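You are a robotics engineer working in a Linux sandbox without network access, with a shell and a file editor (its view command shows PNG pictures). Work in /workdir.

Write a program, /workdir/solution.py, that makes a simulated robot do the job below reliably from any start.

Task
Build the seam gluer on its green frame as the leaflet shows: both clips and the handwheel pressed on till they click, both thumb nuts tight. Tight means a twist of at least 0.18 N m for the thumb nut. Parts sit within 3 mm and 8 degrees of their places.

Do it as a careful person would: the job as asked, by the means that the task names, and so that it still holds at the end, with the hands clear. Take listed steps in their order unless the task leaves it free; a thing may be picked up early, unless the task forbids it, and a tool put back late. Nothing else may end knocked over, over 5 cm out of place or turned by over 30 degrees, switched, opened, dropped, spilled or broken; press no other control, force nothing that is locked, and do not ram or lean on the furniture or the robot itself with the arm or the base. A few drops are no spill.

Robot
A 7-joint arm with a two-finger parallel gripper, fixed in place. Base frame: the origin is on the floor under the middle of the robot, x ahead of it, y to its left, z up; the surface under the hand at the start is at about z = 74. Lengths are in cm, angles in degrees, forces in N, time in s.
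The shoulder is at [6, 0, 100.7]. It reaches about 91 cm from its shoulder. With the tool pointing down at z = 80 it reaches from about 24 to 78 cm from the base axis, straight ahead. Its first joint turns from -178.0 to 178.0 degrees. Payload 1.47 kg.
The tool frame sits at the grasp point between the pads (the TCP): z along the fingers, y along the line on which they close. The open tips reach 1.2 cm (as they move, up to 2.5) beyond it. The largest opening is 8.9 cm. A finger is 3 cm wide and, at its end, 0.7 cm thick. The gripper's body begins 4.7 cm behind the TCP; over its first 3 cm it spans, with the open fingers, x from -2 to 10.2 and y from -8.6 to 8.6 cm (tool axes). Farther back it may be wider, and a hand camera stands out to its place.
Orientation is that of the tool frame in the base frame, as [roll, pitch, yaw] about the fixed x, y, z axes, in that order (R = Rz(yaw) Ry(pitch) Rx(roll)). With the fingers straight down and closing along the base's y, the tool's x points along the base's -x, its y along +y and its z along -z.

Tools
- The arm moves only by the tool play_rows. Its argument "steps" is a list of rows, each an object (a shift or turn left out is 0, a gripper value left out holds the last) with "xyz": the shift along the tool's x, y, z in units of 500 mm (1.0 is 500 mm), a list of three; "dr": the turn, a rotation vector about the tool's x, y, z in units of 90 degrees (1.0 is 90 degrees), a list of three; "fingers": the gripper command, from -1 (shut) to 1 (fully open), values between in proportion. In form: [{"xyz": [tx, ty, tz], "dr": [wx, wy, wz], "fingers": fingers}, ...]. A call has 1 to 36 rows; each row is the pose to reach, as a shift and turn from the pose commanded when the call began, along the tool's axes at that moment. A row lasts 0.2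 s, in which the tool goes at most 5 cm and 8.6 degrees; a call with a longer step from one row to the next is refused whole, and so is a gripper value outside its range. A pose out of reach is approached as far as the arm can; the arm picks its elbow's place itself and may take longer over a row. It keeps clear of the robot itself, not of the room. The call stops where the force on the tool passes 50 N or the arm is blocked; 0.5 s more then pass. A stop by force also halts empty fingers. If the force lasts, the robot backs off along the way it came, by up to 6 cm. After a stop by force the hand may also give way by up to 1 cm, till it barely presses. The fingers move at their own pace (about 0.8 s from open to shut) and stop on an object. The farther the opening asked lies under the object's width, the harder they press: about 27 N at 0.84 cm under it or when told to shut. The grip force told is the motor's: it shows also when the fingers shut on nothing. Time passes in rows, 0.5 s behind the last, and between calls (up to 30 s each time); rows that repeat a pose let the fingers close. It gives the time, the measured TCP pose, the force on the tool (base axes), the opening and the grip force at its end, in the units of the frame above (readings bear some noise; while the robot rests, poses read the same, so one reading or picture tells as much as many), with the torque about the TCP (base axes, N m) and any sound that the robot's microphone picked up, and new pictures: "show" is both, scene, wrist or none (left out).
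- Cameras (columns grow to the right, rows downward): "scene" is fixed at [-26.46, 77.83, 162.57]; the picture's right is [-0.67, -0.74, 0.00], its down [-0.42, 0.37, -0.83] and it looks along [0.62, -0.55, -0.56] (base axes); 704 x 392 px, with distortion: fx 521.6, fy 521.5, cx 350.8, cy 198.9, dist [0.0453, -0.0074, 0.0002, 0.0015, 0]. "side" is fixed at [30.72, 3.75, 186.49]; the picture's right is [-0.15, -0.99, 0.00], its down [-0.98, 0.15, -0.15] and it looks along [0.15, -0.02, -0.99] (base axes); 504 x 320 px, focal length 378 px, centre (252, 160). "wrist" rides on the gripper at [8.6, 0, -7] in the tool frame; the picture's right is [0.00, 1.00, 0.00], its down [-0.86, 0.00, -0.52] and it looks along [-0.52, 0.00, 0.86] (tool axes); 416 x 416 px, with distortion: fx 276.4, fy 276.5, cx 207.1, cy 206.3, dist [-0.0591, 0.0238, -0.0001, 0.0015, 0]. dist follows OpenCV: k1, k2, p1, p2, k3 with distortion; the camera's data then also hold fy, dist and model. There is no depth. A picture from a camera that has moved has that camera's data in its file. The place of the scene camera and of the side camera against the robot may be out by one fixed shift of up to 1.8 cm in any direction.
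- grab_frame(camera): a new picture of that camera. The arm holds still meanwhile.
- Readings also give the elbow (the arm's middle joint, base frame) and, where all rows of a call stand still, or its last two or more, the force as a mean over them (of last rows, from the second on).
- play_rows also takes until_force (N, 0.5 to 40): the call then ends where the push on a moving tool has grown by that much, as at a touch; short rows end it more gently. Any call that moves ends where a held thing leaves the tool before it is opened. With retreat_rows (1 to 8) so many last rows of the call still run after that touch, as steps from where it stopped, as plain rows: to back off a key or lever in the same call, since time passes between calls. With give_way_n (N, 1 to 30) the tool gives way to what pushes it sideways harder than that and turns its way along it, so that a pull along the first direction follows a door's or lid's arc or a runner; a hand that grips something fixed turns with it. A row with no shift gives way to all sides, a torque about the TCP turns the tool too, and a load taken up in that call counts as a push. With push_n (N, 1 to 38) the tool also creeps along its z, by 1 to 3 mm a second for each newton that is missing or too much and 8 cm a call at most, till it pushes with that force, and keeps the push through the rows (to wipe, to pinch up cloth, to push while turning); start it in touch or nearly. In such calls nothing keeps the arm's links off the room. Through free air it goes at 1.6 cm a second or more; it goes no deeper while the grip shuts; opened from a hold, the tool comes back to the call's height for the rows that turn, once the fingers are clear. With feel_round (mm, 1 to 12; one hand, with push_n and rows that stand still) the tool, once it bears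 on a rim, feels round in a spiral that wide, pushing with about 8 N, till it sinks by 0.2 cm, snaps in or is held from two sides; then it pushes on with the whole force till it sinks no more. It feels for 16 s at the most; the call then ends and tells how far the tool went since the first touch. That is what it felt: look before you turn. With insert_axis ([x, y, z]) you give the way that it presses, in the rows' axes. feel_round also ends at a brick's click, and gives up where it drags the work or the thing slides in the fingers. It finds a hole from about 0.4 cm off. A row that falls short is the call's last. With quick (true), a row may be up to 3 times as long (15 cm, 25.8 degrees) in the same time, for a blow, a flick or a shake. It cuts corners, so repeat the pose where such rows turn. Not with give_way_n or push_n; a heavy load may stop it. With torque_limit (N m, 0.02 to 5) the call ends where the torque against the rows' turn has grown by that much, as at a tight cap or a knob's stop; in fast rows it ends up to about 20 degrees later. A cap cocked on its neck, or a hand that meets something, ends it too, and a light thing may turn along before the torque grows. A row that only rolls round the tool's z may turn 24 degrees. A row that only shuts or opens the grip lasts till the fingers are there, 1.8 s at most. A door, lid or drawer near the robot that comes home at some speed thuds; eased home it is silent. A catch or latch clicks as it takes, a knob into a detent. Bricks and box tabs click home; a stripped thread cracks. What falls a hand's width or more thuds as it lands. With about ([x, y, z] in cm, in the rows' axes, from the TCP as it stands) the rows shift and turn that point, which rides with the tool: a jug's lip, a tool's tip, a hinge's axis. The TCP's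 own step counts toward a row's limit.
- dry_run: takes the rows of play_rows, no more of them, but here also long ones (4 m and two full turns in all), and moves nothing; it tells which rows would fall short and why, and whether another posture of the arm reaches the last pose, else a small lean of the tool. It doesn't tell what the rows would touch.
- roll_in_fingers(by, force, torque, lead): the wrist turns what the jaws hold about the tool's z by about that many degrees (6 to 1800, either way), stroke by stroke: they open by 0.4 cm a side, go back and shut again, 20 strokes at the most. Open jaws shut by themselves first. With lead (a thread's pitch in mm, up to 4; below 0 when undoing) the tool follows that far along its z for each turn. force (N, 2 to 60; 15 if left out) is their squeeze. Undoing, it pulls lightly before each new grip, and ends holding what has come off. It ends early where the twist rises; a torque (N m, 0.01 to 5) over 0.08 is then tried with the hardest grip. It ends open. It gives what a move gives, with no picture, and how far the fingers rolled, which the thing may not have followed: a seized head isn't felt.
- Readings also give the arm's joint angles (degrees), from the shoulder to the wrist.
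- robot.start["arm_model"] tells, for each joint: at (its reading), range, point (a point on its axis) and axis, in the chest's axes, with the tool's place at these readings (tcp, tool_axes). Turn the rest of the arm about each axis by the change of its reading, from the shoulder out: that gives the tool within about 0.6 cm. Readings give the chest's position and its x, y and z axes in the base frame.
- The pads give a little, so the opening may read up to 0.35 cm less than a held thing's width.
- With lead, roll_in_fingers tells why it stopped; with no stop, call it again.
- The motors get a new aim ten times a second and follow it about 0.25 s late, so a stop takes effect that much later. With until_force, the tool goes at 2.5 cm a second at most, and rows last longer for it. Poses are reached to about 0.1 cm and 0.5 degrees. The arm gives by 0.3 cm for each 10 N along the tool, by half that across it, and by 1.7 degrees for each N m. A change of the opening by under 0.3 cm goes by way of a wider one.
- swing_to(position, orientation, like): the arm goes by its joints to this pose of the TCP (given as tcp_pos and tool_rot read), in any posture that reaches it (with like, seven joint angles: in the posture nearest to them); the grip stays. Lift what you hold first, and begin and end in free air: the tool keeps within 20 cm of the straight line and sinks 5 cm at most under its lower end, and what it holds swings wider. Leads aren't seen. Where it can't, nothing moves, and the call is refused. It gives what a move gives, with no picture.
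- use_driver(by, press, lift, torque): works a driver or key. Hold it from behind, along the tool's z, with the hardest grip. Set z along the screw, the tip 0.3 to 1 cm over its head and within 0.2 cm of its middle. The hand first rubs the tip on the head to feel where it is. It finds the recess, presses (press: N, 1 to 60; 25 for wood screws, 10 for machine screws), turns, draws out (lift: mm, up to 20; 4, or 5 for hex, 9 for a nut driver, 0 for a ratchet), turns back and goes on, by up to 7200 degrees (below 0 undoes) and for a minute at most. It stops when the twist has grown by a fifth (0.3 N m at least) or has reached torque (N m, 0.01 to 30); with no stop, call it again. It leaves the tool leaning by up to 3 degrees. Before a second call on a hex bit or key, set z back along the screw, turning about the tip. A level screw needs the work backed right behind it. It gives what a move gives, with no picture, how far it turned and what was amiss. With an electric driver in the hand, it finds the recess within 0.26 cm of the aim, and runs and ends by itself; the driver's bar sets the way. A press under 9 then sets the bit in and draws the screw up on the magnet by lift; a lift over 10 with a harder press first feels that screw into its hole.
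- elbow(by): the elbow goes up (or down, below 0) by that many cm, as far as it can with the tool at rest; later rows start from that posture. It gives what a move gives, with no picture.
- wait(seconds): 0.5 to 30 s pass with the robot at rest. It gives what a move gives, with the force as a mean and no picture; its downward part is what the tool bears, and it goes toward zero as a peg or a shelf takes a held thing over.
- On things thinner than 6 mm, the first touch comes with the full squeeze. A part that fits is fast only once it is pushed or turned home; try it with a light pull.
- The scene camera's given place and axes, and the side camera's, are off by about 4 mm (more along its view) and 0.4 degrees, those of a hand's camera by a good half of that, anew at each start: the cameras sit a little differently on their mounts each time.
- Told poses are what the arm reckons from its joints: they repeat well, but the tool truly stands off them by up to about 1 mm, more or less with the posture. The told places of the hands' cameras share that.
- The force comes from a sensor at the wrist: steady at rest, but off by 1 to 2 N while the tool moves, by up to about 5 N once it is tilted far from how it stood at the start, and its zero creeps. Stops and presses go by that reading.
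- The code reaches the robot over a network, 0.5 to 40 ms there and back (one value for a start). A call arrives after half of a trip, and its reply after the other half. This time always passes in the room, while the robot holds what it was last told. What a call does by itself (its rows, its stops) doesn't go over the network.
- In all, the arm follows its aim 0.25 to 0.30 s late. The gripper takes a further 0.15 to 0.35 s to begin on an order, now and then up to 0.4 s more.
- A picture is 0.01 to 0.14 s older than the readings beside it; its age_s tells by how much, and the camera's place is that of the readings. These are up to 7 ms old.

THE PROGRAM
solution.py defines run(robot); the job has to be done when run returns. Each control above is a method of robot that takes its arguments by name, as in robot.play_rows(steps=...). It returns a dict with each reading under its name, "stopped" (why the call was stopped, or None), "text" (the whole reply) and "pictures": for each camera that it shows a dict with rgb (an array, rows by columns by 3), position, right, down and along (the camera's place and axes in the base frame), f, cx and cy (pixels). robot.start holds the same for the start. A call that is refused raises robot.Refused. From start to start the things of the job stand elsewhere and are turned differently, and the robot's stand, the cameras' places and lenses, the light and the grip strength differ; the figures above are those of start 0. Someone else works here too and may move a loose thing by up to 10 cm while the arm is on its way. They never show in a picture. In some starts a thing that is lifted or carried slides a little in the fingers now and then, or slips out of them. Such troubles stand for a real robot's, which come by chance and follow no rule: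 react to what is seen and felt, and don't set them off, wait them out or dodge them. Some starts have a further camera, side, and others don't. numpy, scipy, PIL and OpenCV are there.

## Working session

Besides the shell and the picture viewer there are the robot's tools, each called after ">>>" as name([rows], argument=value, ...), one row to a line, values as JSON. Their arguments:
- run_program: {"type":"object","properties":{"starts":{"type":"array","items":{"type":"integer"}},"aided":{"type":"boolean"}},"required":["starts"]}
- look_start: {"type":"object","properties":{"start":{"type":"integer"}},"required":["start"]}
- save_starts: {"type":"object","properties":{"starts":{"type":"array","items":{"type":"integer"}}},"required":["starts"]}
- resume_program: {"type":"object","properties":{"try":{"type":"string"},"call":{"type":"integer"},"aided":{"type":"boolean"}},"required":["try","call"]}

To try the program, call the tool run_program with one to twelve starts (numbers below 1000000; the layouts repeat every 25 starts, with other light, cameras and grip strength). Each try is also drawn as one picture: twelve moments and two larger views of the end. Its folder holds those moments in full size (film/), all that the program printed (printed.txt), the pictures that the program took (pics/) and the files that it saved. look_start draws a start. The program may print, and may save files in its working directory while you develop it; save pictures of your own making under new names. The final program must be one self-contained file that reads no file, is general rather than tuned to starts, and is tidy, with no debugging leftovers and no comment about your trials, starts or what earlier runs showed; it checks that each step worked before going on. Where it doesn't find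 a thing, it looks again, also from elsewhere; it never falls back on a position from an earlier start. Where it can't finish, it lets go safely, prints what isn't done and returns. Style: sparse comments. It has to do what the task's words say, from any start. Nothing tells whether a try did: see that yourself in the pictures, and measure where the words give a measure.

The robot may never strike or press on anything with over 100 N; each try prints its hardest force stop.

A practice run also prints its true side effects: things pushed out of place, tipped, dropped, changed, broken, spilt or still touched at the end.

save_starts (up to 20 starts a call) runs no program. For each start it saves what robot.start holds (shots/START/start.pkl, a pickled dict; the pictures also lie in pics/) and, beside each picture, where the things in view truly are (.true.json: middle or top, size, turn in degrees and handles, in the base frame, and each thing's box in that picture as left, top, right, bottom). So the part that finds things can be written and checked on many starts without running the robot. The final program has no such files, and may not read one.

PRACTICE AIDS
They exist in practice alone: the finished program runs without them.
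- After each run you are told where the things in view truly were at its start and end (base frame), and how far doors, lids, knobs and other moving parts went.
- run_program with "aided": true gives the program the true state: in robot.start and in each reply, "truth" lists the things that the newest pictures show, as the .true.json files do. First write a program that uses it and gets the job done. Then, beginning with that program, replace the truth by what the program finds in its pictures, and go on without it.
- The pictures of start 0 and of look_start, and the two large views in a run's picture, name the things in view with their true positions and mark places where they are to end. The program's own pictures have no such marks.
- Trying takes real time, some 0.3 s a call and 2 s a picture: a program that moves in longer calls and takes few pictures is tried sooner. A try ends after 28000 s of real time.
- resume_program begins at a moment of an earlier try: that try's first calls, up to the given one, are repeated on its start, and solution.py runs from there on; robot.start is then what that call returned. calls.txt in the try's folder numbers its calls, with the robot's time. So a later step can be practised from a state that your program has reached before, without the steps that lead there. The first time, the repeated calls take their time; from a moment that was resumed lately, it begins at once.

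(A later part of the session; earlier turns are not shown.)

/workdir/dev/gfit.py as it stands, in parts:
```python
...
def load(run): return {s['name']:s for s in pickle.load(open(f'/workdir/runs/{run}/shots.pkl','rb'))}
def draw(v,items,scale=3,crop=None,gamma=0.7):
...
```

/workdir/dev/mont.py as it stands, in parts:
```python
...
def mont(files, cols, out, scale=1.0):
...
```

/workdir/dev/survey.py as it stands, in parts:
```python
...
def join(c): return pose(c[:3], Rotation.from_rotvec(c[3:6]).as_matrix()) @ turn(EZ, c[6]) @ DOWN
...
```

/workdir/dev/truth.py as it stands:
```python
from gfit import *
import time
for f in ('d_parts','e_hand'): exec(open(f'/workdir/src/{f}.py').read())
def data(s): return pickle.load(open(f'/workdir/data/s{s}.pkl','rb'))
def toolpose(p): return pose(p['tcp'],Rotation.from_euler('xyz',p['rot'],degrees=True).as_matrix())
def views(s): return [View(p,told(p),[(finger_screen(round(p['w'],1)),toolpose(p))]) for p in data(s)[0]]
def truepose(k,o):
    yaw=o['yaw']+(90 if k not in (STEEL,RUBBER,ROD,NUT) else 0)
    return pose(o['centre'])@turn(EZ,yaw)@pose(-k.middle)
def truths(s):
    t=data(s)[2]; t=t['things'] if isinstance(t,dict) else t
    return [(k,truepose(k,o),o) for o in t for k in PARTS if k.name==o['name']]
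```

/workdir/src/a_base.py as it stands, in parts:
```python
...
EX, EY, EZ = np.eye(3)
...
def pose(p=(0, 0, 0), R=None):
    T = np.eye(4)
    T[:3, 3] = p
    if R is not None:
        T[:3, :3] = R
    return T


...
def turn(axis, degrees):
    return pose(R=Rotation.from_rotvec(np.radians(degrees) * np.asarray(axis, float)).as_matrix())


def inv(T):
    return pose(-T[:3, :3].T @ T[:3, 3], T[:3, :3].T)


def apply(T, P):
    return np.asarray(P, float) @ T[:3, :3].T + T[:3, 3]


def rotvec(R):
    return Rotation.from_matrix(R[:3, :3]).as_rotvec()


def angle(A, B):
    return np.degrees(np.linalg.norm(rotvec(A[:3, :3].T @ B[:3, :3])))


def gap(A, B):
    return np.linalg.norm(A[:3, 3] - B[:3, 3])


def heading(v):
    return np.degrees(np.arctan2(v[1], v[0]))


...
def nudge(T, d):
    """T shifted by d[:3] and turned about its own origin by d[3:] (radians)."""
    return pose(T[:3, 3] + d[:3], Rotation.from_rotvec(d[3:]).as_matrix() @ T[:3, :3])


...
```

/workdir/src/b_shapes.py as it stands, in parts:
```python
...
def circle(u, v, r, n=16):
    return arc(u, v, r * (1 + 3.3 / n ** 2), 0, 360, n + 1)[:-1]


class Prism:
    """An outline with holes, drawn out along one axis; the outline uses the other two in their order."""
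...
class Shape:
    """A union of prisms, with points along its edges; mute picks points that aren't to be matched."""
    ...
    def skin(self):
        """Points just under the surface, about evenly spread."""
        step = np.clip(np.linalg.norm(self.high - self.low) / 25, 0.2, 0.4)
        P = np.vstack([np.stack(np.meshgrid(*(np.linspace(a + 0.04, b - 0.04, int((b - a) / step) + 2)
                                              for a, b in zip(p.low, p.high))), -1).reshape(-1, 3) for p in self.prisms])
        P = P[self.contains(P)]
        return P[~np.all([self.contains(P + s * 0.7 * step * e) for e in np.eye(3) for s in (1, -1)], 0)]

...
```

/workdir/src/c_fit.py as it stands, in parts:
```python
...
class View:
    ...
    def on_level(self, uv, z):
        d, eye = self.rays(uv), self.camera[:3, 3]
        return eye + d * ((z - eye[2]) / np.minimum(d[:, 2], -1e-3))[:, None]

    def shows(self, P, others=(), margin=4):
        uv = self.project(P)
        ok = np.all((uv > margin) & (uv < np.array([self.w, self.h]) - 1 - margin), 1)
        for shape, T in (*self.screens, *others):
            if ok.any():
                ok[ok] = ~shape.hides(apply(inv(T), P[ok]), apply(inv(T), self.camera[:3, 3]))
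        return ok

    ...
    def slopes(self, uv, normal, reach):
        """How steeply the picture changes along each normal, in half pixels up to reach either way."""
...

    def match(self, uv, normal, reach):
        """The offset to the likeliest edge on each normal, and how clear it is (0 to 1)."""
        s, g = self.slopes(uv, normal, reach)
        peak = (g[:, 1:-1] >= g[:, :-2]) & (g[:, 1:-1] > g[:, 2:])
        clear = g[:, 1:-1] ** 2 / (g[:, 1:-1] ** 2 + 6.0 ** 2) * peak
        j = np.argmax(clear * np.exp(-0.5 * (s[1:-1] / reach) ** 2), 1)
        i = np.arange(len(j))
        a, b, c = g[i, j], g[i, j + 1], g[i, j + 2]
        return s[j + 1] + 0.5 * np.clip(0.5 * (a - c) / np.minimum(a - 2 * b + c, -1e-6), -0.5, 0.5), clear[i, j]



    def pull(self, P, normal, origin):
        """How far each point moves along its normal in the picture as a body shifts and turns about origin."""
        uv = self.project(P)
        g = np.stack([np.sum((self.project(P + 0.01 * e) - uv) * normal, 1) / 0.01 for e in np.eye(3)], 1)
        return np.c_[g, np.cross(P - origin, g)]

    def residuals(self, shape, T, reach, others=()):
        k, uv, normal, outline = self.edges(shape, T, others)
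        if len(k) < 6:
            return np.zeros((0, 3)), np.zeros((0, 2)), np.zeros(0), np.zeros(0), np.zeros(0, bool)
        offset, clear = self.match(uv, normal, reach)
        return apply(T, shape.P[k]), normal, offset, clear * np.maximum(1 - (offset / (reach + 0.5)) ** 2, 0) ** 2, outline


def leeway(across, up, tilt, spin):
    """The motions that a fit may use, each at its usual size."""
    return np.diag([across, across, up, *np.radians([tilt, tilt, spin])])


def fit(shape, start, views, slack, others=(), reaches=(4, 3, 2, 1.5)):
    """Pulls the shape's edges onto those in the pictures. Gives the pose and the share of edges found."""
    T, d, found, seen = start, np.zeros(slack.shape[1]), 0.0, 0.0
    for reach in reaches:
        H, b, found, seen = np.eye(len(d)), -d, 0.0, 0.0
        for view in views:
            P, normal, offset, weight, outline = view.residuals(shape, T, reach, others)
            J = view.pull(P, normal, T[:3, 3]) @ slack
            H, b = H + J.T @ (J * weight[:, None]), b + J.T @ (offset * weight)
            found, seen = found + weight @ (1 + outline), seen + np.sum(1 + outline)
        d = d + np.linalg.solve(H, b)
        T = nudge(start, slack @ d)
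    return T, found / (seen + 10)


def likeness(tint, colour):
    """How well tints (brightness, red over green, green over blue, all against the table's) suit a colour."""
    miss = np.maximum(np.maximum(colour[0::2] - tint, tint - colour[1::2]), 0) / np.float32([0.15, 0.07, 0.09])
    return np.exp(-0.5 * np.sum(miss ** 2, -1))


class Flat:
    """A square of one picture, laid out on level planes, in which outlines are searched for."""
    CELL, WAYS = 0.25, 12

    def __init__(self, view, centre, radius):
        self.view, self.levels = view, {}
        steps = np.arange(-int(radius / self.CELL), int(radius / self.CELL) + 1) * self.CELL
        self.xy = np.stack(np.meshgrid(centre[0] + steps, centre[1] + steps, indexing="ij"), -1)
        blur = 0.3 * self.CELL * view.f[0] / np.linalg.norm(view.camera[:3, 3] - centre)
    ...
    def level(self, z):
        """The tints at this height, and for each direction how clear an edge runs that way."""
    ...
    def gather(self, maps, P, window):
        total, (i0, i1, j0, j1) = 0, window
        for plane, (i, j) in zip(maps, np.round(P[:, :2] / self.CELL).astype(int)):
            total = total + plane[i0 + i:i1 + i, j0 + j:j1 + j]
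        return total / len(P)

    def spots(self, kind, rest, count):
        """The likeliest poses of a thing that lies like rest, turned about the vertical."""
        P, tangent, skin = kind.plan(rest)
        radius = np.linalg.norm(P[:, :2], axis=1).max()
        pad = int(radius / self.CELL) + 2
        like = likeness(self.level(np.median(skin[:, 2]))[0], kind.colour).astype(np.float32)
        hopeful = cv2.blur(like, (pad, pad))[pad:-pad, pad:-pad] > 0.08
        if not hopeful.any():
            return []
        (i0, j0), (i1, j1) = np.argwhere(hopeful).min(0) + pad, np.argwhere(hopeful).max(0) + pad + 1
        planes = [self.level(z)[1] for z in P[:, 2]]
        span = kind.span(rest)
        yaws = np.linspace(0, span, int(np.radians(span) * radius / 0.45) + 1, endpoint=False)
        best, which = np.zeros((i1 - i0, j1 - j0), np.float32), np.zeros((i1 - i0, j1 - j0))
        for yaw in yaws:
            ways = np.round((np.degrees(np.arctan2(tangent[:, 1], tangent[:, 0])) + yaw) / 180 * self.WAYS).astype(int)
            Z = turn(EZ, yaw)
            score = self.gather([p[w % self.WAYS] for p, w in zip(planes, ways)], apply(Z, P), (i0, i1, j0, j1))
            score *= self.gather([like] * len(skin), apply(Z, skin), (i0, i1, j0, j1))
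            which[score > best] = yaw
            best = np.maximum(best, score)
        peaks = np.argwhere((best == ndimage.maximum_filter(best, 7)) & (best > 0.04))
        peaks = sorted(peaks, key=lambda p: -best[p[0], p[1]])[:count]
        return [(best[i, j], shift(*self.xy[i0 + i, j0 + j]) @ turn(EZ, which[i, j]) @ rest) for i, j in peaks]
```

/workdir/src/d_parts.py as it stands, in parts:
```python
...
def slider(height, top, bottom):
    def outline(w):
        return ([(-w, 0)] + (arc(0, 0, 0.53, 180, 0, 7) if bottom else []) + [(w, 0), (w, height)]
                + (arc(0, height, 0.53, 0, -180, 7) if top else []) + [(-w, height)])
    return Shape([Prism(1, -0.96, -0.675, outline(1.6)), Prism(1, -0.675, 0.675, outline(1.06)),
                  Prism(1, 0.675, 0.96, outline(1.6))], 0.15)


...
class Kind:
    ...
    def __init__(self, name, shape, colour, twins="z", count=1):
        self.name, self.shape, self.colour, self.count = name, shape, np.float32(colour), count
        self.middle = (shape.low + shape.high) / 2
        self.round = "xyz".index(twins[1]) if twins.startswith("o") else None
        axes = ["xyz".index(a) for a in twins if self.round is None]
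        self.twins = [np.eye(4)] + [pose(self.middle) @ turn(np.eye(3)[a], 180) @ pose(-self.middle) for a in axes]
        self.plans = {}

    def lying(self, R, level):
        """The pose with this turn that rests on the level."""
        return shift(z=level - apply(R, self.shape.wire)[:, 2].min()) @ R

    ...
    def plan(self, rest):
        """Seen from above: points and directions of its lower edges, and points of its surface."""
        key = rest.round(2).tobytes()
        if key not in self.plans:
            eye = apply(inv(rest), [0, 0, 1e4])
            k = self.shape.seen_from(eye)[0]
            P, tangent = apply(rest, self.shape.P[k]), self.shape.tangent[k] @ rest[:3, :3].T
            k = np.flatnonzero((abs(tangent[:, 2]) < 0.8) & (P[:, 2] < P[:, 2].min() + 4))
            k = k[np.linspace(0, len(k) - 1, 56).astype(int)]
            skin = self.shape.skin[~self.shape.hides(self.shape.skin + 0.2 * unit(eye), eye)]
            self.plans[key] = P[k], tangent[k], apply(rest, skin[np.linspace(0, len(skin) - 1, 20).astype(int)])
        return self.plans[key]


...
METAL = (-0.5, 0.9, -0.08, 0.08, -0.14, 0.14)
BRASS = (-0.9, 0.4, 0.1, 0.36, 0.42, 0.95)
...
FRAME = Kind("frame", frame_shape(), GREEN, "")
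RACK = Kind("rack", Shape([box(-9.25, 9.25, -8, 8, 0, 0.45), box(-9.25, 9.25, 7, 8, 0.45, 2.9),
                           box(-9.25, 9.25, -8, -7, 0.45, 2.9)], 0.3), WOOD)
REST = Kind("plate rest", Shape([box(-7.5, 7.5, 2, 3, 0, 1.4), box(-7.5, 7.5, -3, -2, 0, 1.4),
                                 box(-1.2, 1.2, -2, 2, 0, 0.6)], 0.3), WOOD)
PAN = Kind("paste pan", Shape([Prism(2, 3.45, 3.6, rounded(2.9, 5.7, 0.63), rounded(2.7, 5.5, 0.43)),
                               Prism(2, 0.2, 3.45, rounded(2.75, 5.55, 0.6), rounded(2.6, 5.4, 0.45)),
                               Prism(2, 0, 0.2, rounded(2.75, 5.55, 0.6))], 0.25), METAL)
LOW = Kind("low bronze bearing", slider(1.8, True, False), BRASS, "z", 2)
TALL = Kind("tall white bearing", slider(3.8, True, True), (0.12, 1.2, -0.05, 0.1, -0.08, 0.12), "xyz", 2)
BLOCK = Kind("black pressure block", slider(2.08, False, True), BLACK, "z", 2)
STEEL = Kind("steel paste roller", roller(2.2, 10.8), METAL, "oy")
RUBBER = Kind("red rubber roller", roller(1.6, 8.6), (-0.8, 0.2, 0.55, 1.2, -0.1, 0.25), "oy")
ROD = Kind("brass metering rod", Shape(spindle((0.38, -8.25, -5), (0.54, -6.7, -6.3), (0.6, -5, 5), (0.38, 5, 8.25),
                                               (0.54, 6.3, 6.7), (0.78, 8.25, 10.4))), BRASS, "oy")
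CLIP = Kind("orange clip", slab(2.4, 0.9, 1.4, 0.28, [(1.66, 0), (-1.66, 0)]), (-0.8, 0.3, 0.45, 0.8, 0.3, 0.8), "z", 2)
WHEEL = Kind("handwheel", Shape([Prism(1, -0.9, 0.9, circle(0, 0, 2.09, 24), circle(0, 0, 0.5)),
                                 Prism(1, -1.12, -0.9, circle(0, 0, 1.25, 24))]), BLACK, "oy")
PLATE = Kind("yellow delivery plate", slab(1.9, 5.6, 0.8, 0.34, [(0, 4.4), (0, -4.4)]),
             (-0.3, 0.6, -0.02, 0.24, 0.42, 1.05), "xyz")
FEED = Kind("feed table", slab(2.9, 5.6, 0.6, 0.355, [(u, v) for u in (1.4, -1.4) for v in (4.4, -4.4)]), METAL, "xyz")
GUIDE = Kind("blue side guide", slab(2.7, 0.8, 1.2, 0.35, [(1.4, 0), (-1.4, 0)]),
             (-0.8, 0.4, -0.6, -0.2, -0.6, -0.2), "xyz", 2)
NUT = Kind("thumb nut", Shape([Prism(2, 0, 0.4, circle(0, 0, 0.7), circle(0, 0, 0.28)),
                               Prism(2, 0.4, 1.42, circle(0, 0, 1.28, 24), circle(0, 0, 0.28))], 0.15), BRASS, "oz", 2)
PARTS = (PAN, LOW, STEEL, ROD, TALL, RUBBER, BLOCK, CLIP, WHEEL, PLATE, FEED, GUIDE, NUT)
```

```bash
cd /workdir; python3 - <<'EOF'
s=open('src/c_fit.py').read()
s=s.replace('''        P, tangent, skin = kind.plan(rest)
        radius = np.linalg.norm(P[:, :2], axis=1).max()
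        pad = int(radius / self.CELL) + 2
''','''        P, tangent, skin, halo = kind.plan(rest)
        radius = np.linalg.norm(P[:, :2], axis=1).max()
        pad = int(np.linalg.norm(halo[:, :2], axis=1).max() / self.CELL) + 2
''').replace('''            score *= self.gather([like] * len(skin), apply(Z, skin), (i0, i1, j0, j1))
''','''            inner, outer = (self.gather([like] * len(Q), apply(Z, Q), (i0, i1, j0, j1)) for Q in (skin, halo))
            score *= inner if kind.grey else np.maximum(inner - outer, 0)
''')
s=s.replace('''class Flat:''','''def colour_fit(kind, T, views, others=()):
    """How well the thing's own colour ends at its outline in the pictures (0 to 1)."""
    marks = [0.0]
    for view in views:
        _, uv, normal, outline = view.edges(kind.shape, T, others)
        if outline.any():
            at = np.float32([uv[outline] + s * normal[outline] for s in (2, -2)])
            a, b = likeness(cv2.remap(view.tint, at, None, cv2.INTER_LINEAR), kind.colour)
            marks += list(np.maximum(a, b) if kind.grey else abs(a - b))
    return min(1.0, 1.8 * np.mean(marks))


class Flat:''')
open('src/c_fit.py','w').write(s)
s=open('src/d_parts.py').read()
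s=s.replace('''        self.plans = {}
''','''        self.grey = colour is METAL
        self.plans = {}
''').replace('''points and directions of its lower edges, and points of its surface."""''','''points and directions of its lower edges, points on it and points around it."""''').replace('''            self.plans[key] = P[k], tangent[k], apply(rest, skin[np.linspace(0, len(skin) - 1, 20).astype(int)])
''','''            skin, wire = apply(rest, skin[np.linspace(0, len(skin) - 1, 20).astype(int)]), apply(rest, self.shape.wire)
            ways = np.c_[circle(0, 0, 1), np.zeros(16)]
            halo = wire[np.argmax(wire @ ways.T, 0)] + ways * (0.6 + 0.25 * np.ptp(P[k, 2]))
            self.plans[key] = P[k], tangent[k], skin, halo
''').replace('''slider(1.8, True, False), BRASS,''','''slider(1.8, True, False), (-1.2, 0.4, 0.08, 0.36, 0.32, 0.95),''')
open('src/d_parts.py','w').write(s)
EOF
cat > src/f_scene.py <<'EOF'


# ---------------------------------------------------------------- what lies where

class Thing:
    def __init__(self, kind, T, score=1.0):
        self.kind, self.T, self.score = kind, T, score

    @property
    def middle(self):
        return apply(self.T, self.kind.middle)


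class Scene:
    """The things found so far, and the walls and boards around them."""

    def __init__(self, table):
        self.table = table
        self.things, self.borders = [], []
        self.frame = None

    def solids(self, *but):
        return [(t.kind.shape, t.T) for t in self.things if t not in but] + self.borders

    def near(self, point, radius, *but):
        """The solids that come within radius of the point."""
        local = [(s, T, apply(inv(T), point)) for s, T in self.solids(*but)]
        return [(s, T) for s, T, p in local if np.linalg.norm(p - np.clip(p, s.low, s.high)) < radius]

    def usual_rests(self, kind):
        lifts = {PLATE: (0, 0.7, 1.4), FEED: (0, 0.7, 1.4), STEEL: (1.2,), RUBBER: (1.8,), ROD: (2.6,), WHEEL: (0.3,)}
        return [kind.lying(np.eye(4), self.table + lift) for lift in lifts.get(kind, (0,))]

    def settle(self, kind, T, views, *but):
        """The thing fitted to the pictures from about this pose."""
        slack = leeway(0.5, 0.8, 10, 8) if kind in (PLATE, FEED) else leeway(0.5, 0.3 if kind.round == 1 else 0.03, 0.2, 8)
        views = [v for v in views if v.shows(apply(T, [kind.middle]), margin=-20).any()] or views
        others = self.near(apply(T, kind.middle), 12, *but)
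        T, share = fit(kind.shape, T, views, slack, others)
        return Thing(kind, T, share * colour_fit(kind, T, views, others))

    def search(self, kind, flats, rests, *but, tries=6):
        """The places where the pictures may show such a thing, best first."""
        seeds, solids = [], self.solids(*but)
        for flat, rest in itertools.product(flats, rests):
            for score, T in flat.spots(kind, rest, 10):
                middle = apply(T, [kind.middle])
                if flat.view.shows(middle + [0, 0, 0.3], solids).all() and not self.taken(kind, middle[0], *but):
                    seeds.append((score, T))
        tried, found = [], []
        for _, T in sorted(seeds, key=lambda seed: -seed[0]):
            if len(tried) < tries and all(gap(T, U) > 0.9 or angle(T, U) > 30 for U in tried):
                tried.append(T)
                starts = [T @ S for S in kind.lookalikes]
                found.append(max((self.settle(kind, U, [f.view for f in flats], *but) for U in starts), key=lambda t: t.score))
        return sorted(found, key=lambda t: -t.score)

    def taken(self, kind, point, *but):
        """Whether the point lies in a part that is known already."""
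        for thing in self.things:
            p, shape = apply(inv(thing.T), point), thing.kind.shape
            if thing not in but and thing.kind in PARTS and np.all((p > shape.low - 0.3) & (p < shape.high + 0.3)):
                if thing.kind not in (PAN, STEEL) or kind.grey:
                    return True
        return False

    def find_borders(self, flats):
        """Long straight edges at table level round the frame: walls beside it, leaning boards behind it."""
        self.borders = []
        depth, side = np.arange(11, 62, 0.25), np.arange(-70, 70, 0.5)
        for yaw, back in ((0, 15), (90, 0), (-90, 0)):
            T = self.frame.T @ turn(EZ, yaw)
            P = apply(T, np.dstack([*np.meshgrid(depth, side, indexing="ij"), np.zeros((len(depth), len(side)))]))
            edge, seen = np.zeros(P.shape[:2], np.float32), np.zeros(P.shape[:2], np.float32)
            for flat in flats:
                tint, edges = flat.level(self.table)
                at = np.float32((P[..., :2] - flat.xy[0, 0]) / flat.CELL)[..., ::-1].copy()
                way = int(round(heading(T[:3, 1]) / 180 * flat.WAYS)) % flat.WAYS
                edge += cv2.remap(ndimage.maximum_filter(edges[way], 3), at, None, cv2.INTER_LINEAR)
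                seen += cv2.remap(np.float32(tint[..., 0] < 8), at, None, cv2.INTER_NEAREST)
            lined = ndimage.uniform_filter1d(edge / np.maximum(seen, 1), 9, axis=1) > 0.22
            busy = np.zeros(len(side), bool)
            inside = np.vstack([apply(inv(T) @ t.T, t.kind.shape.wire) for t in self.things])
            for i, d in enumerate(depth):
                for (run,) in ndimage.find_objects(ndimage.label(lined[i])[0]):
                    a, b = side[run][[0, -1]]
                    beyond = inside[:, 0] > d - 1.5
                    if b - a < 16 or busy[run].mean() > 0.3 or (beyond & ((inside[:, 1] > a) & (inside[:, 1] < b) | (back == 0))).any():
                        continue
                    a = a - 40 if back == 0 or not seen[i, max(run.start - 5, 0)] else a
                    b = b + 40 if back == 0 or not seen[i, min(run.stop + 4, len(side) - 1)] else b
                    busy |= (side > a) & (side < b)
                    outline = [(d, 0), (d + back, 27), (d + 20, 27), (d + 20, 0)]
                    self.borders.append((Shape([Prism(1, a, b, outline)], 9), T))
EOF
python3 - <<'EOF'
s=open('/workdir/src/d_parts.py').read()
s=s.replace('''        self.grey = colour''','''        self.lookalikes = [np.eye(4)]
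        self.grey = colour''')
s=s.replace('''PARTS = (''','''FRAME.lookalikes = [pose(FRAME.middle) @ turn(EZ, a) @ pose(-FRAME.middle) for a in (0, 90, 180, 270)]
for _kind in (STEEL, ROD, WHEEL):
    _kind.lookalikes.append(turn(EZ, 180))
PARTS = (''')
open('/workdir/src/d_parts.py','w').write(s)
EOF
sed -i "s/('d_parts','e_hand')/('d_parts','e_hand','f_scene')/" dev/truth.py
cat > dev/t3.py <<'EOF'
from truth import *
for s in map(int,sys.argv[1:]):
    t0=time.time(); V=views(s)[:8]; F=[Flat(v,v.on_level([[207,170]],74)[0],42) for v in V]; tr=truths(s); line=[]
    S=Scene(74.)
    for k in (FRAME,RUBBER,RACK,'b',STEEL,ROD,PAN,PLATE,FEED,REST,CLIP,GUIDE,NUT,TALL,WHEEL,BLOCK,LOW):
        if k=='b':
            S.find_borders(F); line.append(str([(round(heading(T[:3,0])),sh.low[:2].round(1).tolist(),round(sh.high[1],1)) for sh,T in S.borders]).replace('np.float64','')); continue
        found=S.search(k,F,S.usual_rests(k),tries=3 if k is FRAME else 6); keep=[]
        for t in found:
            if all(np.linalg.norm(t.middle-u.middle)>2 for u in keep): keep.append(t)
        S.things+=keep[:k.count]
        if k is FRAME: S.frame=keep[0]
        out=[]
        for i,t in enumerate(keep[:k.count+1]):
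            e=[np.linalg.norm(t.middle-o['centre']) for kk,U,o in tr if kk is k]
            out.append(('|' if i==k.count else '')+(f"{t.score:.2f}" if (e and min(e)<.4) or i==k.count else f"({t.T[0,3]:.0f},{t.T[1,3]:.0f}){t.score:.2f}"))
        miss=[o['centre'] for kk,U,o in tr if kk is k and min([9]+[np.linalg.norm(t.middle-o['centre']) for t in keep[:k.count]])>.4]
        line.append(f"{[n for n,v in globals().items() if v is k and n.isupper() and len(n)>1][0]} "+' '.join(out)+(f' MISS{miss}' if miss else ''))
    print('start',s,f'{time.time()-t0:.0f}s','; '.join(line),flush=True)
EOF
cd dev; export OMP_NUM_THREADS=1; (python3 t3.py 0 1 2 3 4 5 > ../out/a.txt 2>&1 &  python3 t3.py 6 7 8 9 10 11 > ../out/b.txt 2>&1; wait); cat ../out/a.txt ../out/b.txt
```

```text
start 0 17s FRAME (57,-6)0.28 |0.03; RUBBER (57,-29)0.30 |0.25 MISS[[56.9, -30.2, 77.5]]; RACK (9,34)0.15 |0.15; [(0, [18.0, -19.5], (5.0)), (0, [19.8, -0.5], (24.0)), (0, [20.5, 45.5], (62.0)), (-90, [32.8, -47.0], (57.0))]; STEEL (66,20)0.26 |0.26 MISS[[49.4, -31.3, 77.5]]; ROD (64,-30)0.35 |0.28 MISS[[63.4, -29.1, 77.4]]; PAN (53,37)0.35 |0.27 MISS[[66.1, 18.9, 75.8]]; PLATE (69,36)0.73 |0.08 MISS[[68.9, 35.6, 74.4]]; FEED (61,37)0.48 |0.29 MISS[[53.3, 36.3, 75.7]]; REST (53,-34)0.09 |0.08; CLIP (39,-5)0.53 (56,-20)0.51 |0.00 MISS[[39.3, -5.9, 74.7]]; GUIDE 0.59 0.58 |0.09; NUT (73,-33)0.76 0.68 |0.33; TALL 0.53 (76,-9)0.13 |0.08 MISS[[37.3, -12.2, 75.9]]; WHEEL (79,45)0.28 |0.10; BLOCK 0.32 (69,18)0.16 |0.04 MISS[[87.5, 20.4, 75.0]]; LOW 0.45 0.36 |0.13
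start 1 15s FRAME (57,-2)0.30 |0.03; RUBBER (57,-26)0.58 |0.06 MISS[[56.9, -25.2, 77.5]]; RACK (54,-26)0.16 |0.05; [(0, [19.0, -21.0], (-1.5)), (0, [20.8, -3.5], (23.0)), (0, [21.0, 45.0], (101.0)), (90, [21.0, -79.5], (17.5)), (90, [23.0, -1.5], (98.5)), (-90, [46.2, -50.5], (66.5))]; STEEL (79,2)0.52 |0.49 MISS[[49.4, -26.3, 77.5]]; ROD (64,-22)0.23 |0.15 MISS[[63.4, -24.1, 77.4]]; PAN (54,41)0.48 |0.22 MISS[[69.0, 28.3, 75.8]]; PLATE (65,41)0.87 |0.23 MISS[[64.0, 41.1, 75.8]]; FEED (11,-16)0.37 |0.24 MISS[[53.3, 41.3, 75.7]]; REST (61,-27)0.17 |0.11; CLIP (55,-40)0.73 (72,-26)0.70 MISS[[55.0, -39.9, 74.7]]; GUIDE (54,15)0.65 (51,52)0.10 |0.09 MISS[[54.0, 15.6, 74.6], [32.5, 23.4, 74.6]]; NUT (78,-39)0.76 (64,-15)0.57 |0.29 MISS[[78.2, -38.9, 74.7]]; TALL 0.22 (9,-7)0.08 |0.05 MISS[[52.0, 26.0, 75.9]]; WHEEL (61,-21)0.06 |0.05; BLOCK (66,16)0.66 0.51 |0.07 MISS[[66.2, 16.5, 75.0]]; LOW (39,3)0.27 (65,-19)0.21 |0.15 MISS[[57.8, 28.9, 74.9], [38.7, 3.7, 74.9]]
start 2 16s FRAME (57,-2)0.31 |0.04; RUBBER 0.44 |0.06; RACK (58,-31)0.12 |0.07; [(0, [20.5, -19.5], (7.5)), (0, [21.2, 44.0], (100.5)), (0, [29.8, 2.5], (20.0)), (90, [20.5, -78.5], (18.0)), (90, [23.2, -1.5], (97.0)), (-90, [46.0, -56.0], (64.0))]; STEEL (80,6)0.45 |0.35 MISS[[49.4, -26.3, 77.5]]; ROD (63,-28)0.14 |0.14 MISS[[63.4, -24.1, 77.4]]; PAN (15,-15)0.24 |0.22 MISS[[61.7, 18.1, 75.8]]; PLATE (65,39)0.89 |0.22 MISS[[63.7, 39.0, 75.8]]; FEED (52,-15)0.23 |0.23 MISS[[51.5, 39.3, 75.7]]; REST (61,-27)0.12 |0.12; CLIP 0.85 (44,-9)0.57 |0.14; GUIDE (49,55)0.10 (50,52)0.10 |0.10 MISS[[75.3, 35.8, 74.6], [70.8, 26.1, 74.6]]; NUT 0.83 (74,-18)0.68 |0.32; TALL 0.59 (83,-21)0.29 |0.15 MISS[[48.7, 25.2, 75.9]]; WHEEL (71,-36)0.55 |0.11; BLOCK 0.41 (20,15)0.07 |0.05 MISS[[39.8, 27.4, 75.0]]; LOW 0.55 (44,17)0.47 |0.26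 MISS[[43.1, 17.3, 74.9]]
start 3 16s FRAME (57,-2)0.34 |0.05; RUBBER 0.24 |0.05; RACK (9,33)0.18 |0.15; [(0, [19.8, -0.5], (19.5)), (0, [21.0, 44.0], (101.5)), (0, [21.2, -25.0], (8.5)), (-90, [46.2, -53.5], (65.0))]; STEEL (60,19)0.37 |0.30 MISS[[49.4, -26.3, 77.5]]; ROD (63,-28)0.20 |0.18 MISS[[63.4, -24.1, 77.4]]; PAN (53,41)0.39 |0.32 MISS[[59.6, 18.6, 75.8]]; PLATE 0.51 |0.06; FEED (55,-14)0.28 |0.27 MISS[[53.3, 41.3, 75.7]]; REST (60,-27)0.11 |0.09; CLIP 0.72 (71,-22)0.59 |0.03; GUIDE 0.68 0.55 |0.12; NUT 0.82 (34,-15)0.74 |0.41; TALL 0.60 (78,-9)0.13 |0.05 MISS[[45.7, 33.6, 75.9]]; WHEEL (71,-36)0.63 |0.27; BLOCK 0.49 0.42 |0.10; LOW 0.72 0.62 |0.04
start 4 16s FRAME (57,3)0.26 |0.02; RUBBER (57,-20)0.57 |0.14 MISS[[56.9, -20.2, 77.5]]; RACK (10,33)0.14 |0.08; [(0, [20.5, -20.5], (-3.5)), (0, [22.2, -3.0], (21.0)), (-90, [45.8, -70.5], (26.0))]; STEEL (49,-20)0.54 |0.33 MISS[[49.4, -21.3, 77.5]]; ROD (64,-18)0.18 |0.14 MISS[[63.4, -19.1, 77.4]]; PAN 0.56 |0.35; PLATE (70,42)0.82 |0.25 MISS[[70.0, 41.5, 74.4]]; FEED (53,46)0.84 |0.21 MISS[[53.3, 46.3, 75.7]]; REST (58,46)0.59 |0.09; CLIP (63,-37)0.67 0.60; GUIDE 0.76 0.60 |0.07; NUT (58,-30)0.81 0.62 |0.30; TALL 0.70 (81,48)0.24 |0.17 MISS[[36.9, 30.2, 75.9]]; WHEEL (52,-29)0.11 |0.04; BLOCK 0.31 (20,15)0.06 |0.05 MISS[[69.6, 3.6, 75.0]]; LOW 0.36 0.30 |0.08
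start 5 15s FRAME (57,-7)0.36 |0.02; RUBBER (57,-30)0.76 |0.06 MISS[[56.9, -30.2, 77.5]]; RACK (59,-30)0.32 |0.19; [(0, [20.5, -20.0], (0.0)), (0, [20.8, 45.0], (103.0)), (0, [30.0, -7.5], (18.5)), (90, [20.5, -81.5], (18.0)), (-90, [46.2, -45.5], (63.0))]; STEEL (49,-30)0.31 |0.25 MISS[[49.4, -31.3, 77.5]]; ROD (64,-30)0.20 |0.14 MISS[[63.4, -29.1, 77.4]]; PAN (53,35)0.42 |0.34 MISS[[78.4, 25.0, 75.8]]; PLATE (68,38)0.91 |0.14 MISS[[67.6, 37.8, 74.4]]; FEED (10,-16)0.33 |0.27 MISS[[52.8, 34.9, 75.7]]; REST (58,37)0.67 |0.08; CLIP (71,-22)0.82 0.81; GUIDE 0.81 (40,35)0.80 |0.12 MISS[[39.5, 34.6, 74.6]]; NUT (54,-46)0.84 0.76 |0.31; TALL (82,-27)0.44 (84,-27)0.35 |0.15 MISS[[62.2, 14.6, 75.9], [58.2, 20.1, 75.9]]; WHEEL (71,-41)0.65 |0.30; BLOCK 0.66 (20,2)0.04 |0.04 MISS[[41.2, 20.0, 75.0]]; LOW (68,43)0.20 (40,-3)0.18 |0.13 MISS[[73.3, 33.4, 74.9], [39.3, -1.8, 74.9]]
start 6 16s FRAME (57,-7)0.45 |0.02; RUBBER (57,-30)0.77 |0.07 MISS[[56.9, -30.2, 77.5]]; RACK (59,-30)0.34 |0.19; [(0, [20.5, -19.5], (2.0)), (0, [20.8, 45.5], (62.0)), (0, [31.0, -6.5], (23.0)), (90, [20.5, -79.5], (18.0)), (90, [28.2, -1.5], (96.5)), (-90, [46.5, -45.0], (62.0))]; STEEL (49,-30)0.42 |0.36 MISS[[49.4, -31.3, 77.5]]; ROD (64,-31)0.20 |0.15 MISS[[63.4, -29.1, 77.4]]; PAN (65,13)0.50 |0.25 MISS[[64.3, 13.2, 75.8]]; PLATE (65,-30)0.08 |0.04 MISS[[63.2, 29.6, 75.2]]; FEED (10,-16)0.37 |0.37 MISS[[40.4, 38.4, 74.3]]; REST (53,-35)0.10 |0.09; CLIP 0.87 (40,-23)0.75; GUIDE (48,48)0.11 (51,47)0.11 |0.08 MISS[[46.0, 27.1, 74.6], [86.0, 32.3, 74.6]]; NUT (74,0)0.85 (77,-36)0.84 |0.41 MISS[[76.5, -35.5, 74.7]]; TALL (87,-27)0.35 (85,-27)0.28 |0.27 MISS[[37.7, 0.6, 75.9], [71.6, 24.8, 75.9]]; WHEEL (71,-42)0.69 |0.29; BLOCK (49,12)0.69 (65,7)0.14 |0.07 MISS[[48.2, 11.9, 75.0], [77.6, 22.0, 75.0]]; LOW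 (73,14)0.68 (71,55)0.14 |0.04 MISS[[55.8, 14.8, 74.9], [72.3, 13.6, 74.9]]
start 7 15s FRAME (63,-6)0.28 |0.03; RUBBER (62,-30)0.70 |0.04 MISS[[61.9, -30.2, 77.5]]; RACK (60,-30)0.29 |0.11; [(0, [20.2, -29.0], (18.5)), (90, [28.8, 0.0], (100.5)), (-90, [46.5, -49.0], (50.0))]; STEEL (55,-30)0.52 |0.28 MISS[[54.4, -31.3, 77.5]]; ROD (69,-28)0.12 |0.11 MISS[[68.4, -29.1, 77.4]]; PAN (74,8)0.58 |0.37 MISS[[73.6, 8.0, 75.8]]; PLATE (70,35)0.87 |0.24 MISS[[69.4, 34.5, 75.8]]; FEED (14,-15)0.28 |0.16 MISS[[56.2, 29.2, 75.1]]; REST (63,37)0.16 |0.16; CLIP (81,-33)0.84 (66,-41)0.68 MISS[[65.7, -40.6, 74.7]]; GUIDE (84,18)0.76 (55,49)0.10 |0.05 MISS[[36.6, 22.8, 74.6], [83.8, 17.2, 74.6]]; NUT (76,-5)0.70 (43,-9)0.47 |0.19 MISS[[43.1, -9.0, 74.7]]; TALL (19,-23)0.32 (74,4)0.08 |0.05 MISS[[71.0, 20.6, 75.9], [83.3, 31.9, 75.9]]; WHEEL (77,-41)0.49 |0.12; BLOCK (66,11)0.20 (38,-5)0.16 |0.15 MISS[[37.3, -5.4, 75.0], [65.4, 10.8, 75.0]]; LOW (55,8)0.63 (70,-26)0.15 |0.15 MISS[[54.4, 8.1, 74.9], [41.1, 35.1, 74.9]]
start 8 14s FRAME (57,-7)0.10 |0.03; RUBBER 0.77 |0.03; RACK (59,-30)0.18 |0.14; [(1, [20.0, -22.0], (-4.0)), (1, [21.8, 43.5], (103.5)), (1, [22.0, -3.5], (21.5)), (91, [19.8, -82.0], (18.0)), (-89, [46.5, -46.5], (52.5))]; STEEL (71,7)0.41 |0.41 MISS[[49.4, -31.3, 77.5]]; ROD (64,-33)0.11 |0.09 MISS[[63.4, -29.1, 77.4]]; PAN (41,35)0.32 |0.19 MISS[[71.2, 7.8, 75.8]]; PLATE (59,34)0.15 |0.08 MISS[[61.5, 29.7, 75.3]]; FEED (12,-16)0.29 |0.29 MISS[[40.6, 35.2, 74.3]]; REST (59,36)0.36 |0.09; CLIP 0.77 (63,-46)0.67 |0.12; GUIDE (49,46)0.09 (49,50)0.07 |0.06 MISS[[67.7, 17.9, 74.6], [69.2, 29.9, 74.6]]; NUT 0.73 (74,-17)0.56 |0.29; TALL 0.28 (79,-12)0.10 |0.08 MISS[[50.6, 14.7, 75.9]]; WHEEL (22,12)0.04 |0.04; BLOCK (61,37)0.14 (19,9)0.12 |0.09 MISS[[74.6, 17.9, 75.0], [69.6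, 23.5, 75.0]]; LOW 0.60 (51,7)0.40 |0.17 MISS[[51.2, 7.2, 74.9]]
start 9 15s FRAME (57,4)0.26 |0.03; RUBBER 0.58 |0.20; RACK (9,34)0.18 |0.09; [(0, [20.8, -20.5], (19.5)), (90, [43.8, -49.0], (47.0)), (-90, [46.2, -73.0], (66.5))]; STEEL (71,6)0.43 |0.35 MISS[[49.4, -21.3, 77.5]]; ROD (64,-17)0.15 |0.15 MISS[[63.4, -19.1, 77.4]]; PAN (57,45)0.29 |0.25 MISS[[71.1, 6.4, 75.8]]; PLATE 0.67 |0.05; FEED 0.59 |0.26; REST (58,47)0.68 |0.43; CLIP (80,-38)0.87 0.61; GUIDE 0.63 0.47 |0.01; NUT (63,-37)0.74 0.52 |0.48; TALL 0.55 (49,-17)0.08 |0.04 MISS[[36.5, 10.5, 75.9]]; WHEEL (71,-31)0.66 |0.25; BLOCK 0.42 (8,-16)0.20 |0.05 MISS[[77.7, 35.6, 75.0]]; LOW 0.83 (30,26)0.43 |0.14 MISS[[29.6, 25.4, 74.9]]
start 10 16s FRAME (57,3)0.31 |0.04; RUBBER 0.59 |0.18; RACK (54,-21)0.09 |0.08; [(0, [16.0, -22.0], (-3.0)), (0, [18.8, -10.5], (21.0)), (90, [20.8, -75.5], (20.5)), (90, [29.0, 1.5], (100.5)), (-90, [46.5, -70.0], (68.5))]; STEEL 0.52 |0.41; ROD (64,-18)0.21 |0.14 MISS[[63.4, -19.1, 77.4]]; PAN (77,5)0.43 |0.26 MISS[[68.1, 26.0, 75.8]]; PLATE (63,-19)0.08 |0.06 MISS[[70.4, 47.3, 74.4]]; FEED (52,-9)0.22 |0.20 MISS[[53.3, 46.3, 75.7]]; REST (53,-19)0.12 |0.09; CLIP (46,-36)0.86 0.58 |0.16; GUIDE 0.82 0.75 |0.29; NUT 0.81 (79,-39)0.78 |0.07; TALL 0.58 0.50 |0.39; WHEEL (71,-31)0.58 |0.03; BLOCK (19,14)0.07 (19,8)0.06 |0.06 MISS[[68.6, 37.2, 75.0], [55.6, 27.6, 75.0]]; LOW (65,-13)0.15 (58,-13)0.12 |0.11 MISS[[39.2, 34.9, 74.9], [34.7, 39.9, 74.9]]
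start 11 16s FRAME (57,-7)0.09 |0.04; RUBBER 0.80 |0.06; RACK (53,-30)0.25 |0.19; [(0, [20.5, -19.0], (21.0)), (0, [20.5, 46.0], (104.5)), (90, [21.2, -80.5], (18.0)), (90, [31.2, -1.5], (94.5)), (-90, [45.5, -43.0], (63.0))]; STEEL 0.44 |0.35; ROD 0.18 |0.14; PAN 0.77 |0.41; PLATE (65,-31)0.11 |0.07 MISS[[70.9, 38.3, 74.4]]; FEED (11,-16)0.39 |0.17 MISS[[53.3, 36.3, 75.7]]; REST (61,-31)0.12 |0.11; CLIP 0.84 (36,-14)0.77 |0.14; GUIDE (51,47)0.12 (51,49)0.10 |0.09 MISS[[67.5, 17.5, 74.6], [74.2, 22.0, 74.6]]; NUT 0.86 (68,-35)0.77 |0.50; TALL (85,-27)0.37 (81,-27)0.36 |0.15 MISS[[58.2, 27.7, 75.9], [46.3, 10.1, 75.9]]; WHEEL (79,45)0.30 |0.23; BLOCK 0.52 (36,7)0.16 |0.05 MISS[[57.9, 16.4, 75.0]]; LOW (35,21)0.37 (65,-24)0.23 |0.20 MISS[[68.9, 28.7, 74.9], [34.2, 21.8, 74.9]]
```

```bash
cd /workdir; python3 - <<'EOF'
s=open('src/c_fit.py').read()
s=s.replace('''def likeness(''','''def calibrate(shape, start, views, reaches=(7, 5, 4, 3, 2, 2, 1.5, 1.5)):
    """Fits a fixed thing and the camera's seat on the hand together. Gives the pose and the camera's correction."""
    told = [view.camera for view in views]
    size = np.concatenate([np.diag(leeway(2, 1.5, 0.01, 5)), np.diag(leeway(0.25, 0.25, 0.35, 0.35))]
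                          + [np.diag(leeway(0.05, 0.05, 0.06, 0.06))] * len(views))
    d = np.zeros((2 + len(views), 6))
    for reach in reaches:
        T, H, b = nudge(start, d[0]), np.diag(size ** -2), -d.ravel() * size ** -2
        for i, view in enumerate(views):
            view.camera = told[i] @ nudge(np.eye(4), d[1] + d[2 + i])
            P, normal, offset, weight, _ = view.residuals(shape, T, reach)
            J = np.zeros((len(P),) + d.shape)
            J[:, 0] = view.pull(P, normal, T[:3, 3])
            J[:, 1] = J[:, 2 + i] = -view.pull(P, normal, view.camera[:3, 3]) @ np.kron(np.eye(2), view.camera[:3, :3])
            J = J.reshape(len(P), d.size)
            H, b = H + J.T @ (J * weight[:, None]), b + J.T @ (offset * weight)
        d += np.linalg.solve(H, b).reshape(d.shape)
    for view, camera in zip(views, told):
        view.camera = camera
    return nudge(start, d[0]), nudge(np.eye(4), d[1])


def likeness(''')
open('src/c_fit.py','w').write(s)
EOF
cat > dev/t4.py <<'EOF'
from truth import *
out={}
for s in map(int,sys.argv[1:]):
    V=views(s); F=[Flat(v,v.on_level([[207,170]],74)[0],42) for v in V[:8]]; S=Scene(74.)
    fr=S.search(FRAME,F,S.usual_rests(FRAME),tries=3)[0]; t0=time.time()
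    use=[v for v in V if v.shows(apply(fr.T,[FRAME.middle]),margin=30).all()]
    T,M=calibrate(FRAME.shape,fr.T,use); red=[o['centre'] for k,U,o in truths(s) if k is RUBBER][0]
    for v in V: v.camera=v.camera@M
    print(s,len(use),(T[:3,3]-[round(red[0]-56.9),round(red[1]+25.2),0]).round(2),round(heading(T[:3,0]),2),'mount',M[:3,3].round(2),np.degrees(rotvec(M)).round(2),'share',round(fit(FRAME.shape,T,use,leeway(.01,.01,.01,.01),reaches=(1.5,))[1],2),f'{time.time()-t0:.1f}s',flush=True)
    pickle.dump((T,M),open(f'../data/c{s}.pkl','wb'))
EOF
cd dev; export OMP_NUM_THREADS=1; (python3 t4.py 0 1 2 3 4 5 > ../out/a.txt 2>&1 &  python3 t4.py 6 7 8 9 10 11 > ../out/b.txt 2>&1; wait); cat ../out/a.txt ../out/b.txt
```

```text
0 9 [57.18 -1.74 73.9 ] -0.3 mount [ 0.15 -0.04 -0.19] [0.21 0.22 0.15] share 0.52 1.0s
1 8 [57.04 -1.78 73.96] -0.06 mount [-0.19  0.12 -0.26] [-0.   -0.11  0.08] share 0.63 0.8s
2 8 [57.06 -1.69 73.91] -0.01 mount [-0.06 -0.01 -0.03] [0.02 0.09 0.16] share 0.54 0.8s
3 8 [56.97 -1.71 74.04] -0.1 mount [-0.09 -0.11  0.45] [ 0.01  0.02 -0.05] share 0.65 0.8s
4 9 [57.11 -1.87 73.79] 0.04 mount [ 0.22  0.01 -0.4 ] [ 0.09 -0.16  0.09] share 0.5 0.9s
5 9 [57.05 -1.69 74.03] -0.17 mount [ 0.05  0.3  -0.1 ] [ 0.06 -0.14 -0.08] share 0.62 0.9s
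6 9 [57.   -1.79 73.96] -0.2 mount [0.01 0.31 0.02] [-0.15 -0.01  0.04] share 0.65 0.9s
7 7 [57.16 -1.63 74.19] -0.0 mount [ 0.01  0.17 -0.11] [-0.36  0.23 -0.15] share 0.49 0.7s
8 9 [56.87 -1.73 74.12] 0.26 mount [-0.12 -0.02  0.19] [-0.25  0.22 -0.35] share 0.47 0.9s
9 9 [57.06 -1.71 74.01] -0.13 mount [ 0.04 -0.06  0.01] [-0.14  0.38 -0.08] share 0.55 0.9s
10 9 [56.98 -1.73 74.  ] 0.04 mount [0.2  0.04 0.24] [-0.09 -0.08  0.03] share 0.55 1.0s
11 9 [57.16 -2.14 74.19] -0.49 mount [-0.02  0.08 -0.17] [ 0.14 -0.11  0.11] share 0.31 0.9s
```

```bash
cd /workdir; python3 - <<'EOF'
s=open('src/c_fit.py').read()
a=s.index('    def match(self'); b=s.index('    def pull(self')
s=s[:a]+'''    def match(self, uv, normal, reach):
        """The offset to the likeliest edge on each normal, and its weight (0 to 1).

        With a long reach, the shift that suits all points best is sought first.
        """
        near = min(reach, 2.5)
        s, g = self.slopes(uv, normal, reach + (near if reach > near else 0))
        clear, centre = g ** 2 / (g ** 2 + 6.0 ** 2), np.zeros((len(uv), 1))
        if reach > near:
            shifts = np.mgrid[-reach:reach + 1, -reach:reach + 1].reshape(2, -1)
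            shifts = shifts[:, np.hypot(*shifts) <= reach]
            votes = np.take_along_axis(g ** 2 / (g ** 2 + 10.0 ** 2), np.round(2 * (normal @ shifts - s[0])).astype(int), 1)
            centre = normal @ shifts[:, [np.argmax(votes.mean(0) * (1 - 0.1 * np.hypot(*shifts) / reach))]]
        peak = (g[:, 1:-1] >= g[:, :-2]) & (g[:, 1:-1] > g[:, 2:])
        weight = clear[:, 1:-1] * peak * np.maximum(1 - ((s[1:-1] - centre) / (near + 0.7)) ** 2, 0) ** 2
        i, j = np.arange(len(uv)), np.argmax(weight, 1)
        a, b, c = g[i, j], g[i, j + 1], g[i, j + 2]
        return s[j + 1] + 0.5 * np.clip(0.5 * (a - c) / np.minimum(a - 2 * b + c, -1e-6), -0.5, 0.5), weight[i, j]

'''+s[b:]
s=s.replace('''        offset, clear = self.match(uv, normal, reach)
        return apply(T, shape.P[k]), normal, offset, clear * np.maximum(1 - (offset / (reach + 0.5)) ** 2, 0) ** 2, outline''','''        return (apply(T, shape.P[k]), normal, *self.match(uv, normal, reach), outline)''')
s=s.replace('reaches=(7, 5, 4, 3, 2, 2, 1.5, 1.5)','reaches=(10, 7, 5, 4, 2.5, 2, 1.5, 1.5)').replace('reaches=(4, 3, 2, 1.5)','reaches=(5, 3, 2, 1.5)')
open('src/c_fit.py','w').write(s)
EOF
cd dev; export OMP_NUM_THREADS=1; (python3 t4.py 0 1 2 3 4 5 > ../out/a.txt 2>&1 &  python3 t4.py 6 7 8 9 10 11 > ../out/b.txt 2>&1; wait); cat ../out/a.txt ../out/b.txt; python3 -c "
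from truth import *
L=[]
for s in (11,8):
    V=views(s); T,M=pickle.load(open(f'../data/c{s}.pkl','rb'))
    for v in V: v.camera=v.camera@M
    L+=[cv2.resize(draw(V[i],[(FRAME.shape,T)],3,290),(600,600),interpolation=cv2.INTER_AREA) for i in (8,10,13)]
mont(L,3,'../out/m.png')"
```

```text
0 9 [57.17 -1.71 73.91] -0.31 mount [ 0.17 -0.06 -0.19] [0.17 0.15 0.13] share 0.55 1.1s
1 8 [57.05 -1.77 73.96] -0.07 mount [-0.19  0.12 -0.25] [ 0.01 -0.13  0.09] share 0.64 0.9s
2 8 [57.07 -1.7  73.91] -0.01 mount [-0.07 -0.01 -0.03] [0.02 0.11 0.16] share 0.56 0.9s
3 8 [56.96 -1.71 74.04] -0.09 mount [-0.1  -0.11  0.45] [ 0.02  0.03 -0.05] share 0.66 0.9s
4 9 [57.09 -1.83 73.78] 0.03 mount [ 0.26 -0.   -0.4 ] [ 0.05 -0.26  0.05] share 0.52 1.1s
5 9 [57.02 -1.76 74.04] -0.08 mount [-0.02  0.3  -0.11] [ 0.03  0.05 -0.08] share 0.64 1.0s
6 9 [56.99 -1.79 73.95] -0.2 mount [0.01 0.31 0.02] [-0.16  0.    0.04] share 0.67 1.1s
7 7 [57.18 -1.63 74.16] -0.26 mount [ 0.22  0.33 -0.09] [-0.03 -0.04  0.  ] share 0.57 0.8s
8 9 [56.88 -1.74 74.1 ] 0.14 mount [-0.14  0.02  0.23] [-0.14  0.26 -0.26] share 0.49 1.0s
9 9 [56.98 -1.67 74.03] -0.03 mount [ 0.02 -0.12 -0.01] [-0.37  0.37 -0.21] share 0.55 1.0s
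10 9 [56.99 -1.74 73.99] 0.03 mount [0.2  0.05 0.24] [-0.06 -0.08  0.04] share 0.56 1.0s
11 9 [56.94 -1.56 74.08] -0.33 mount [ 0.36 -0.01  0.1 ] [-0.26 -0.64 -0.17] share 0.58 1.0s
```

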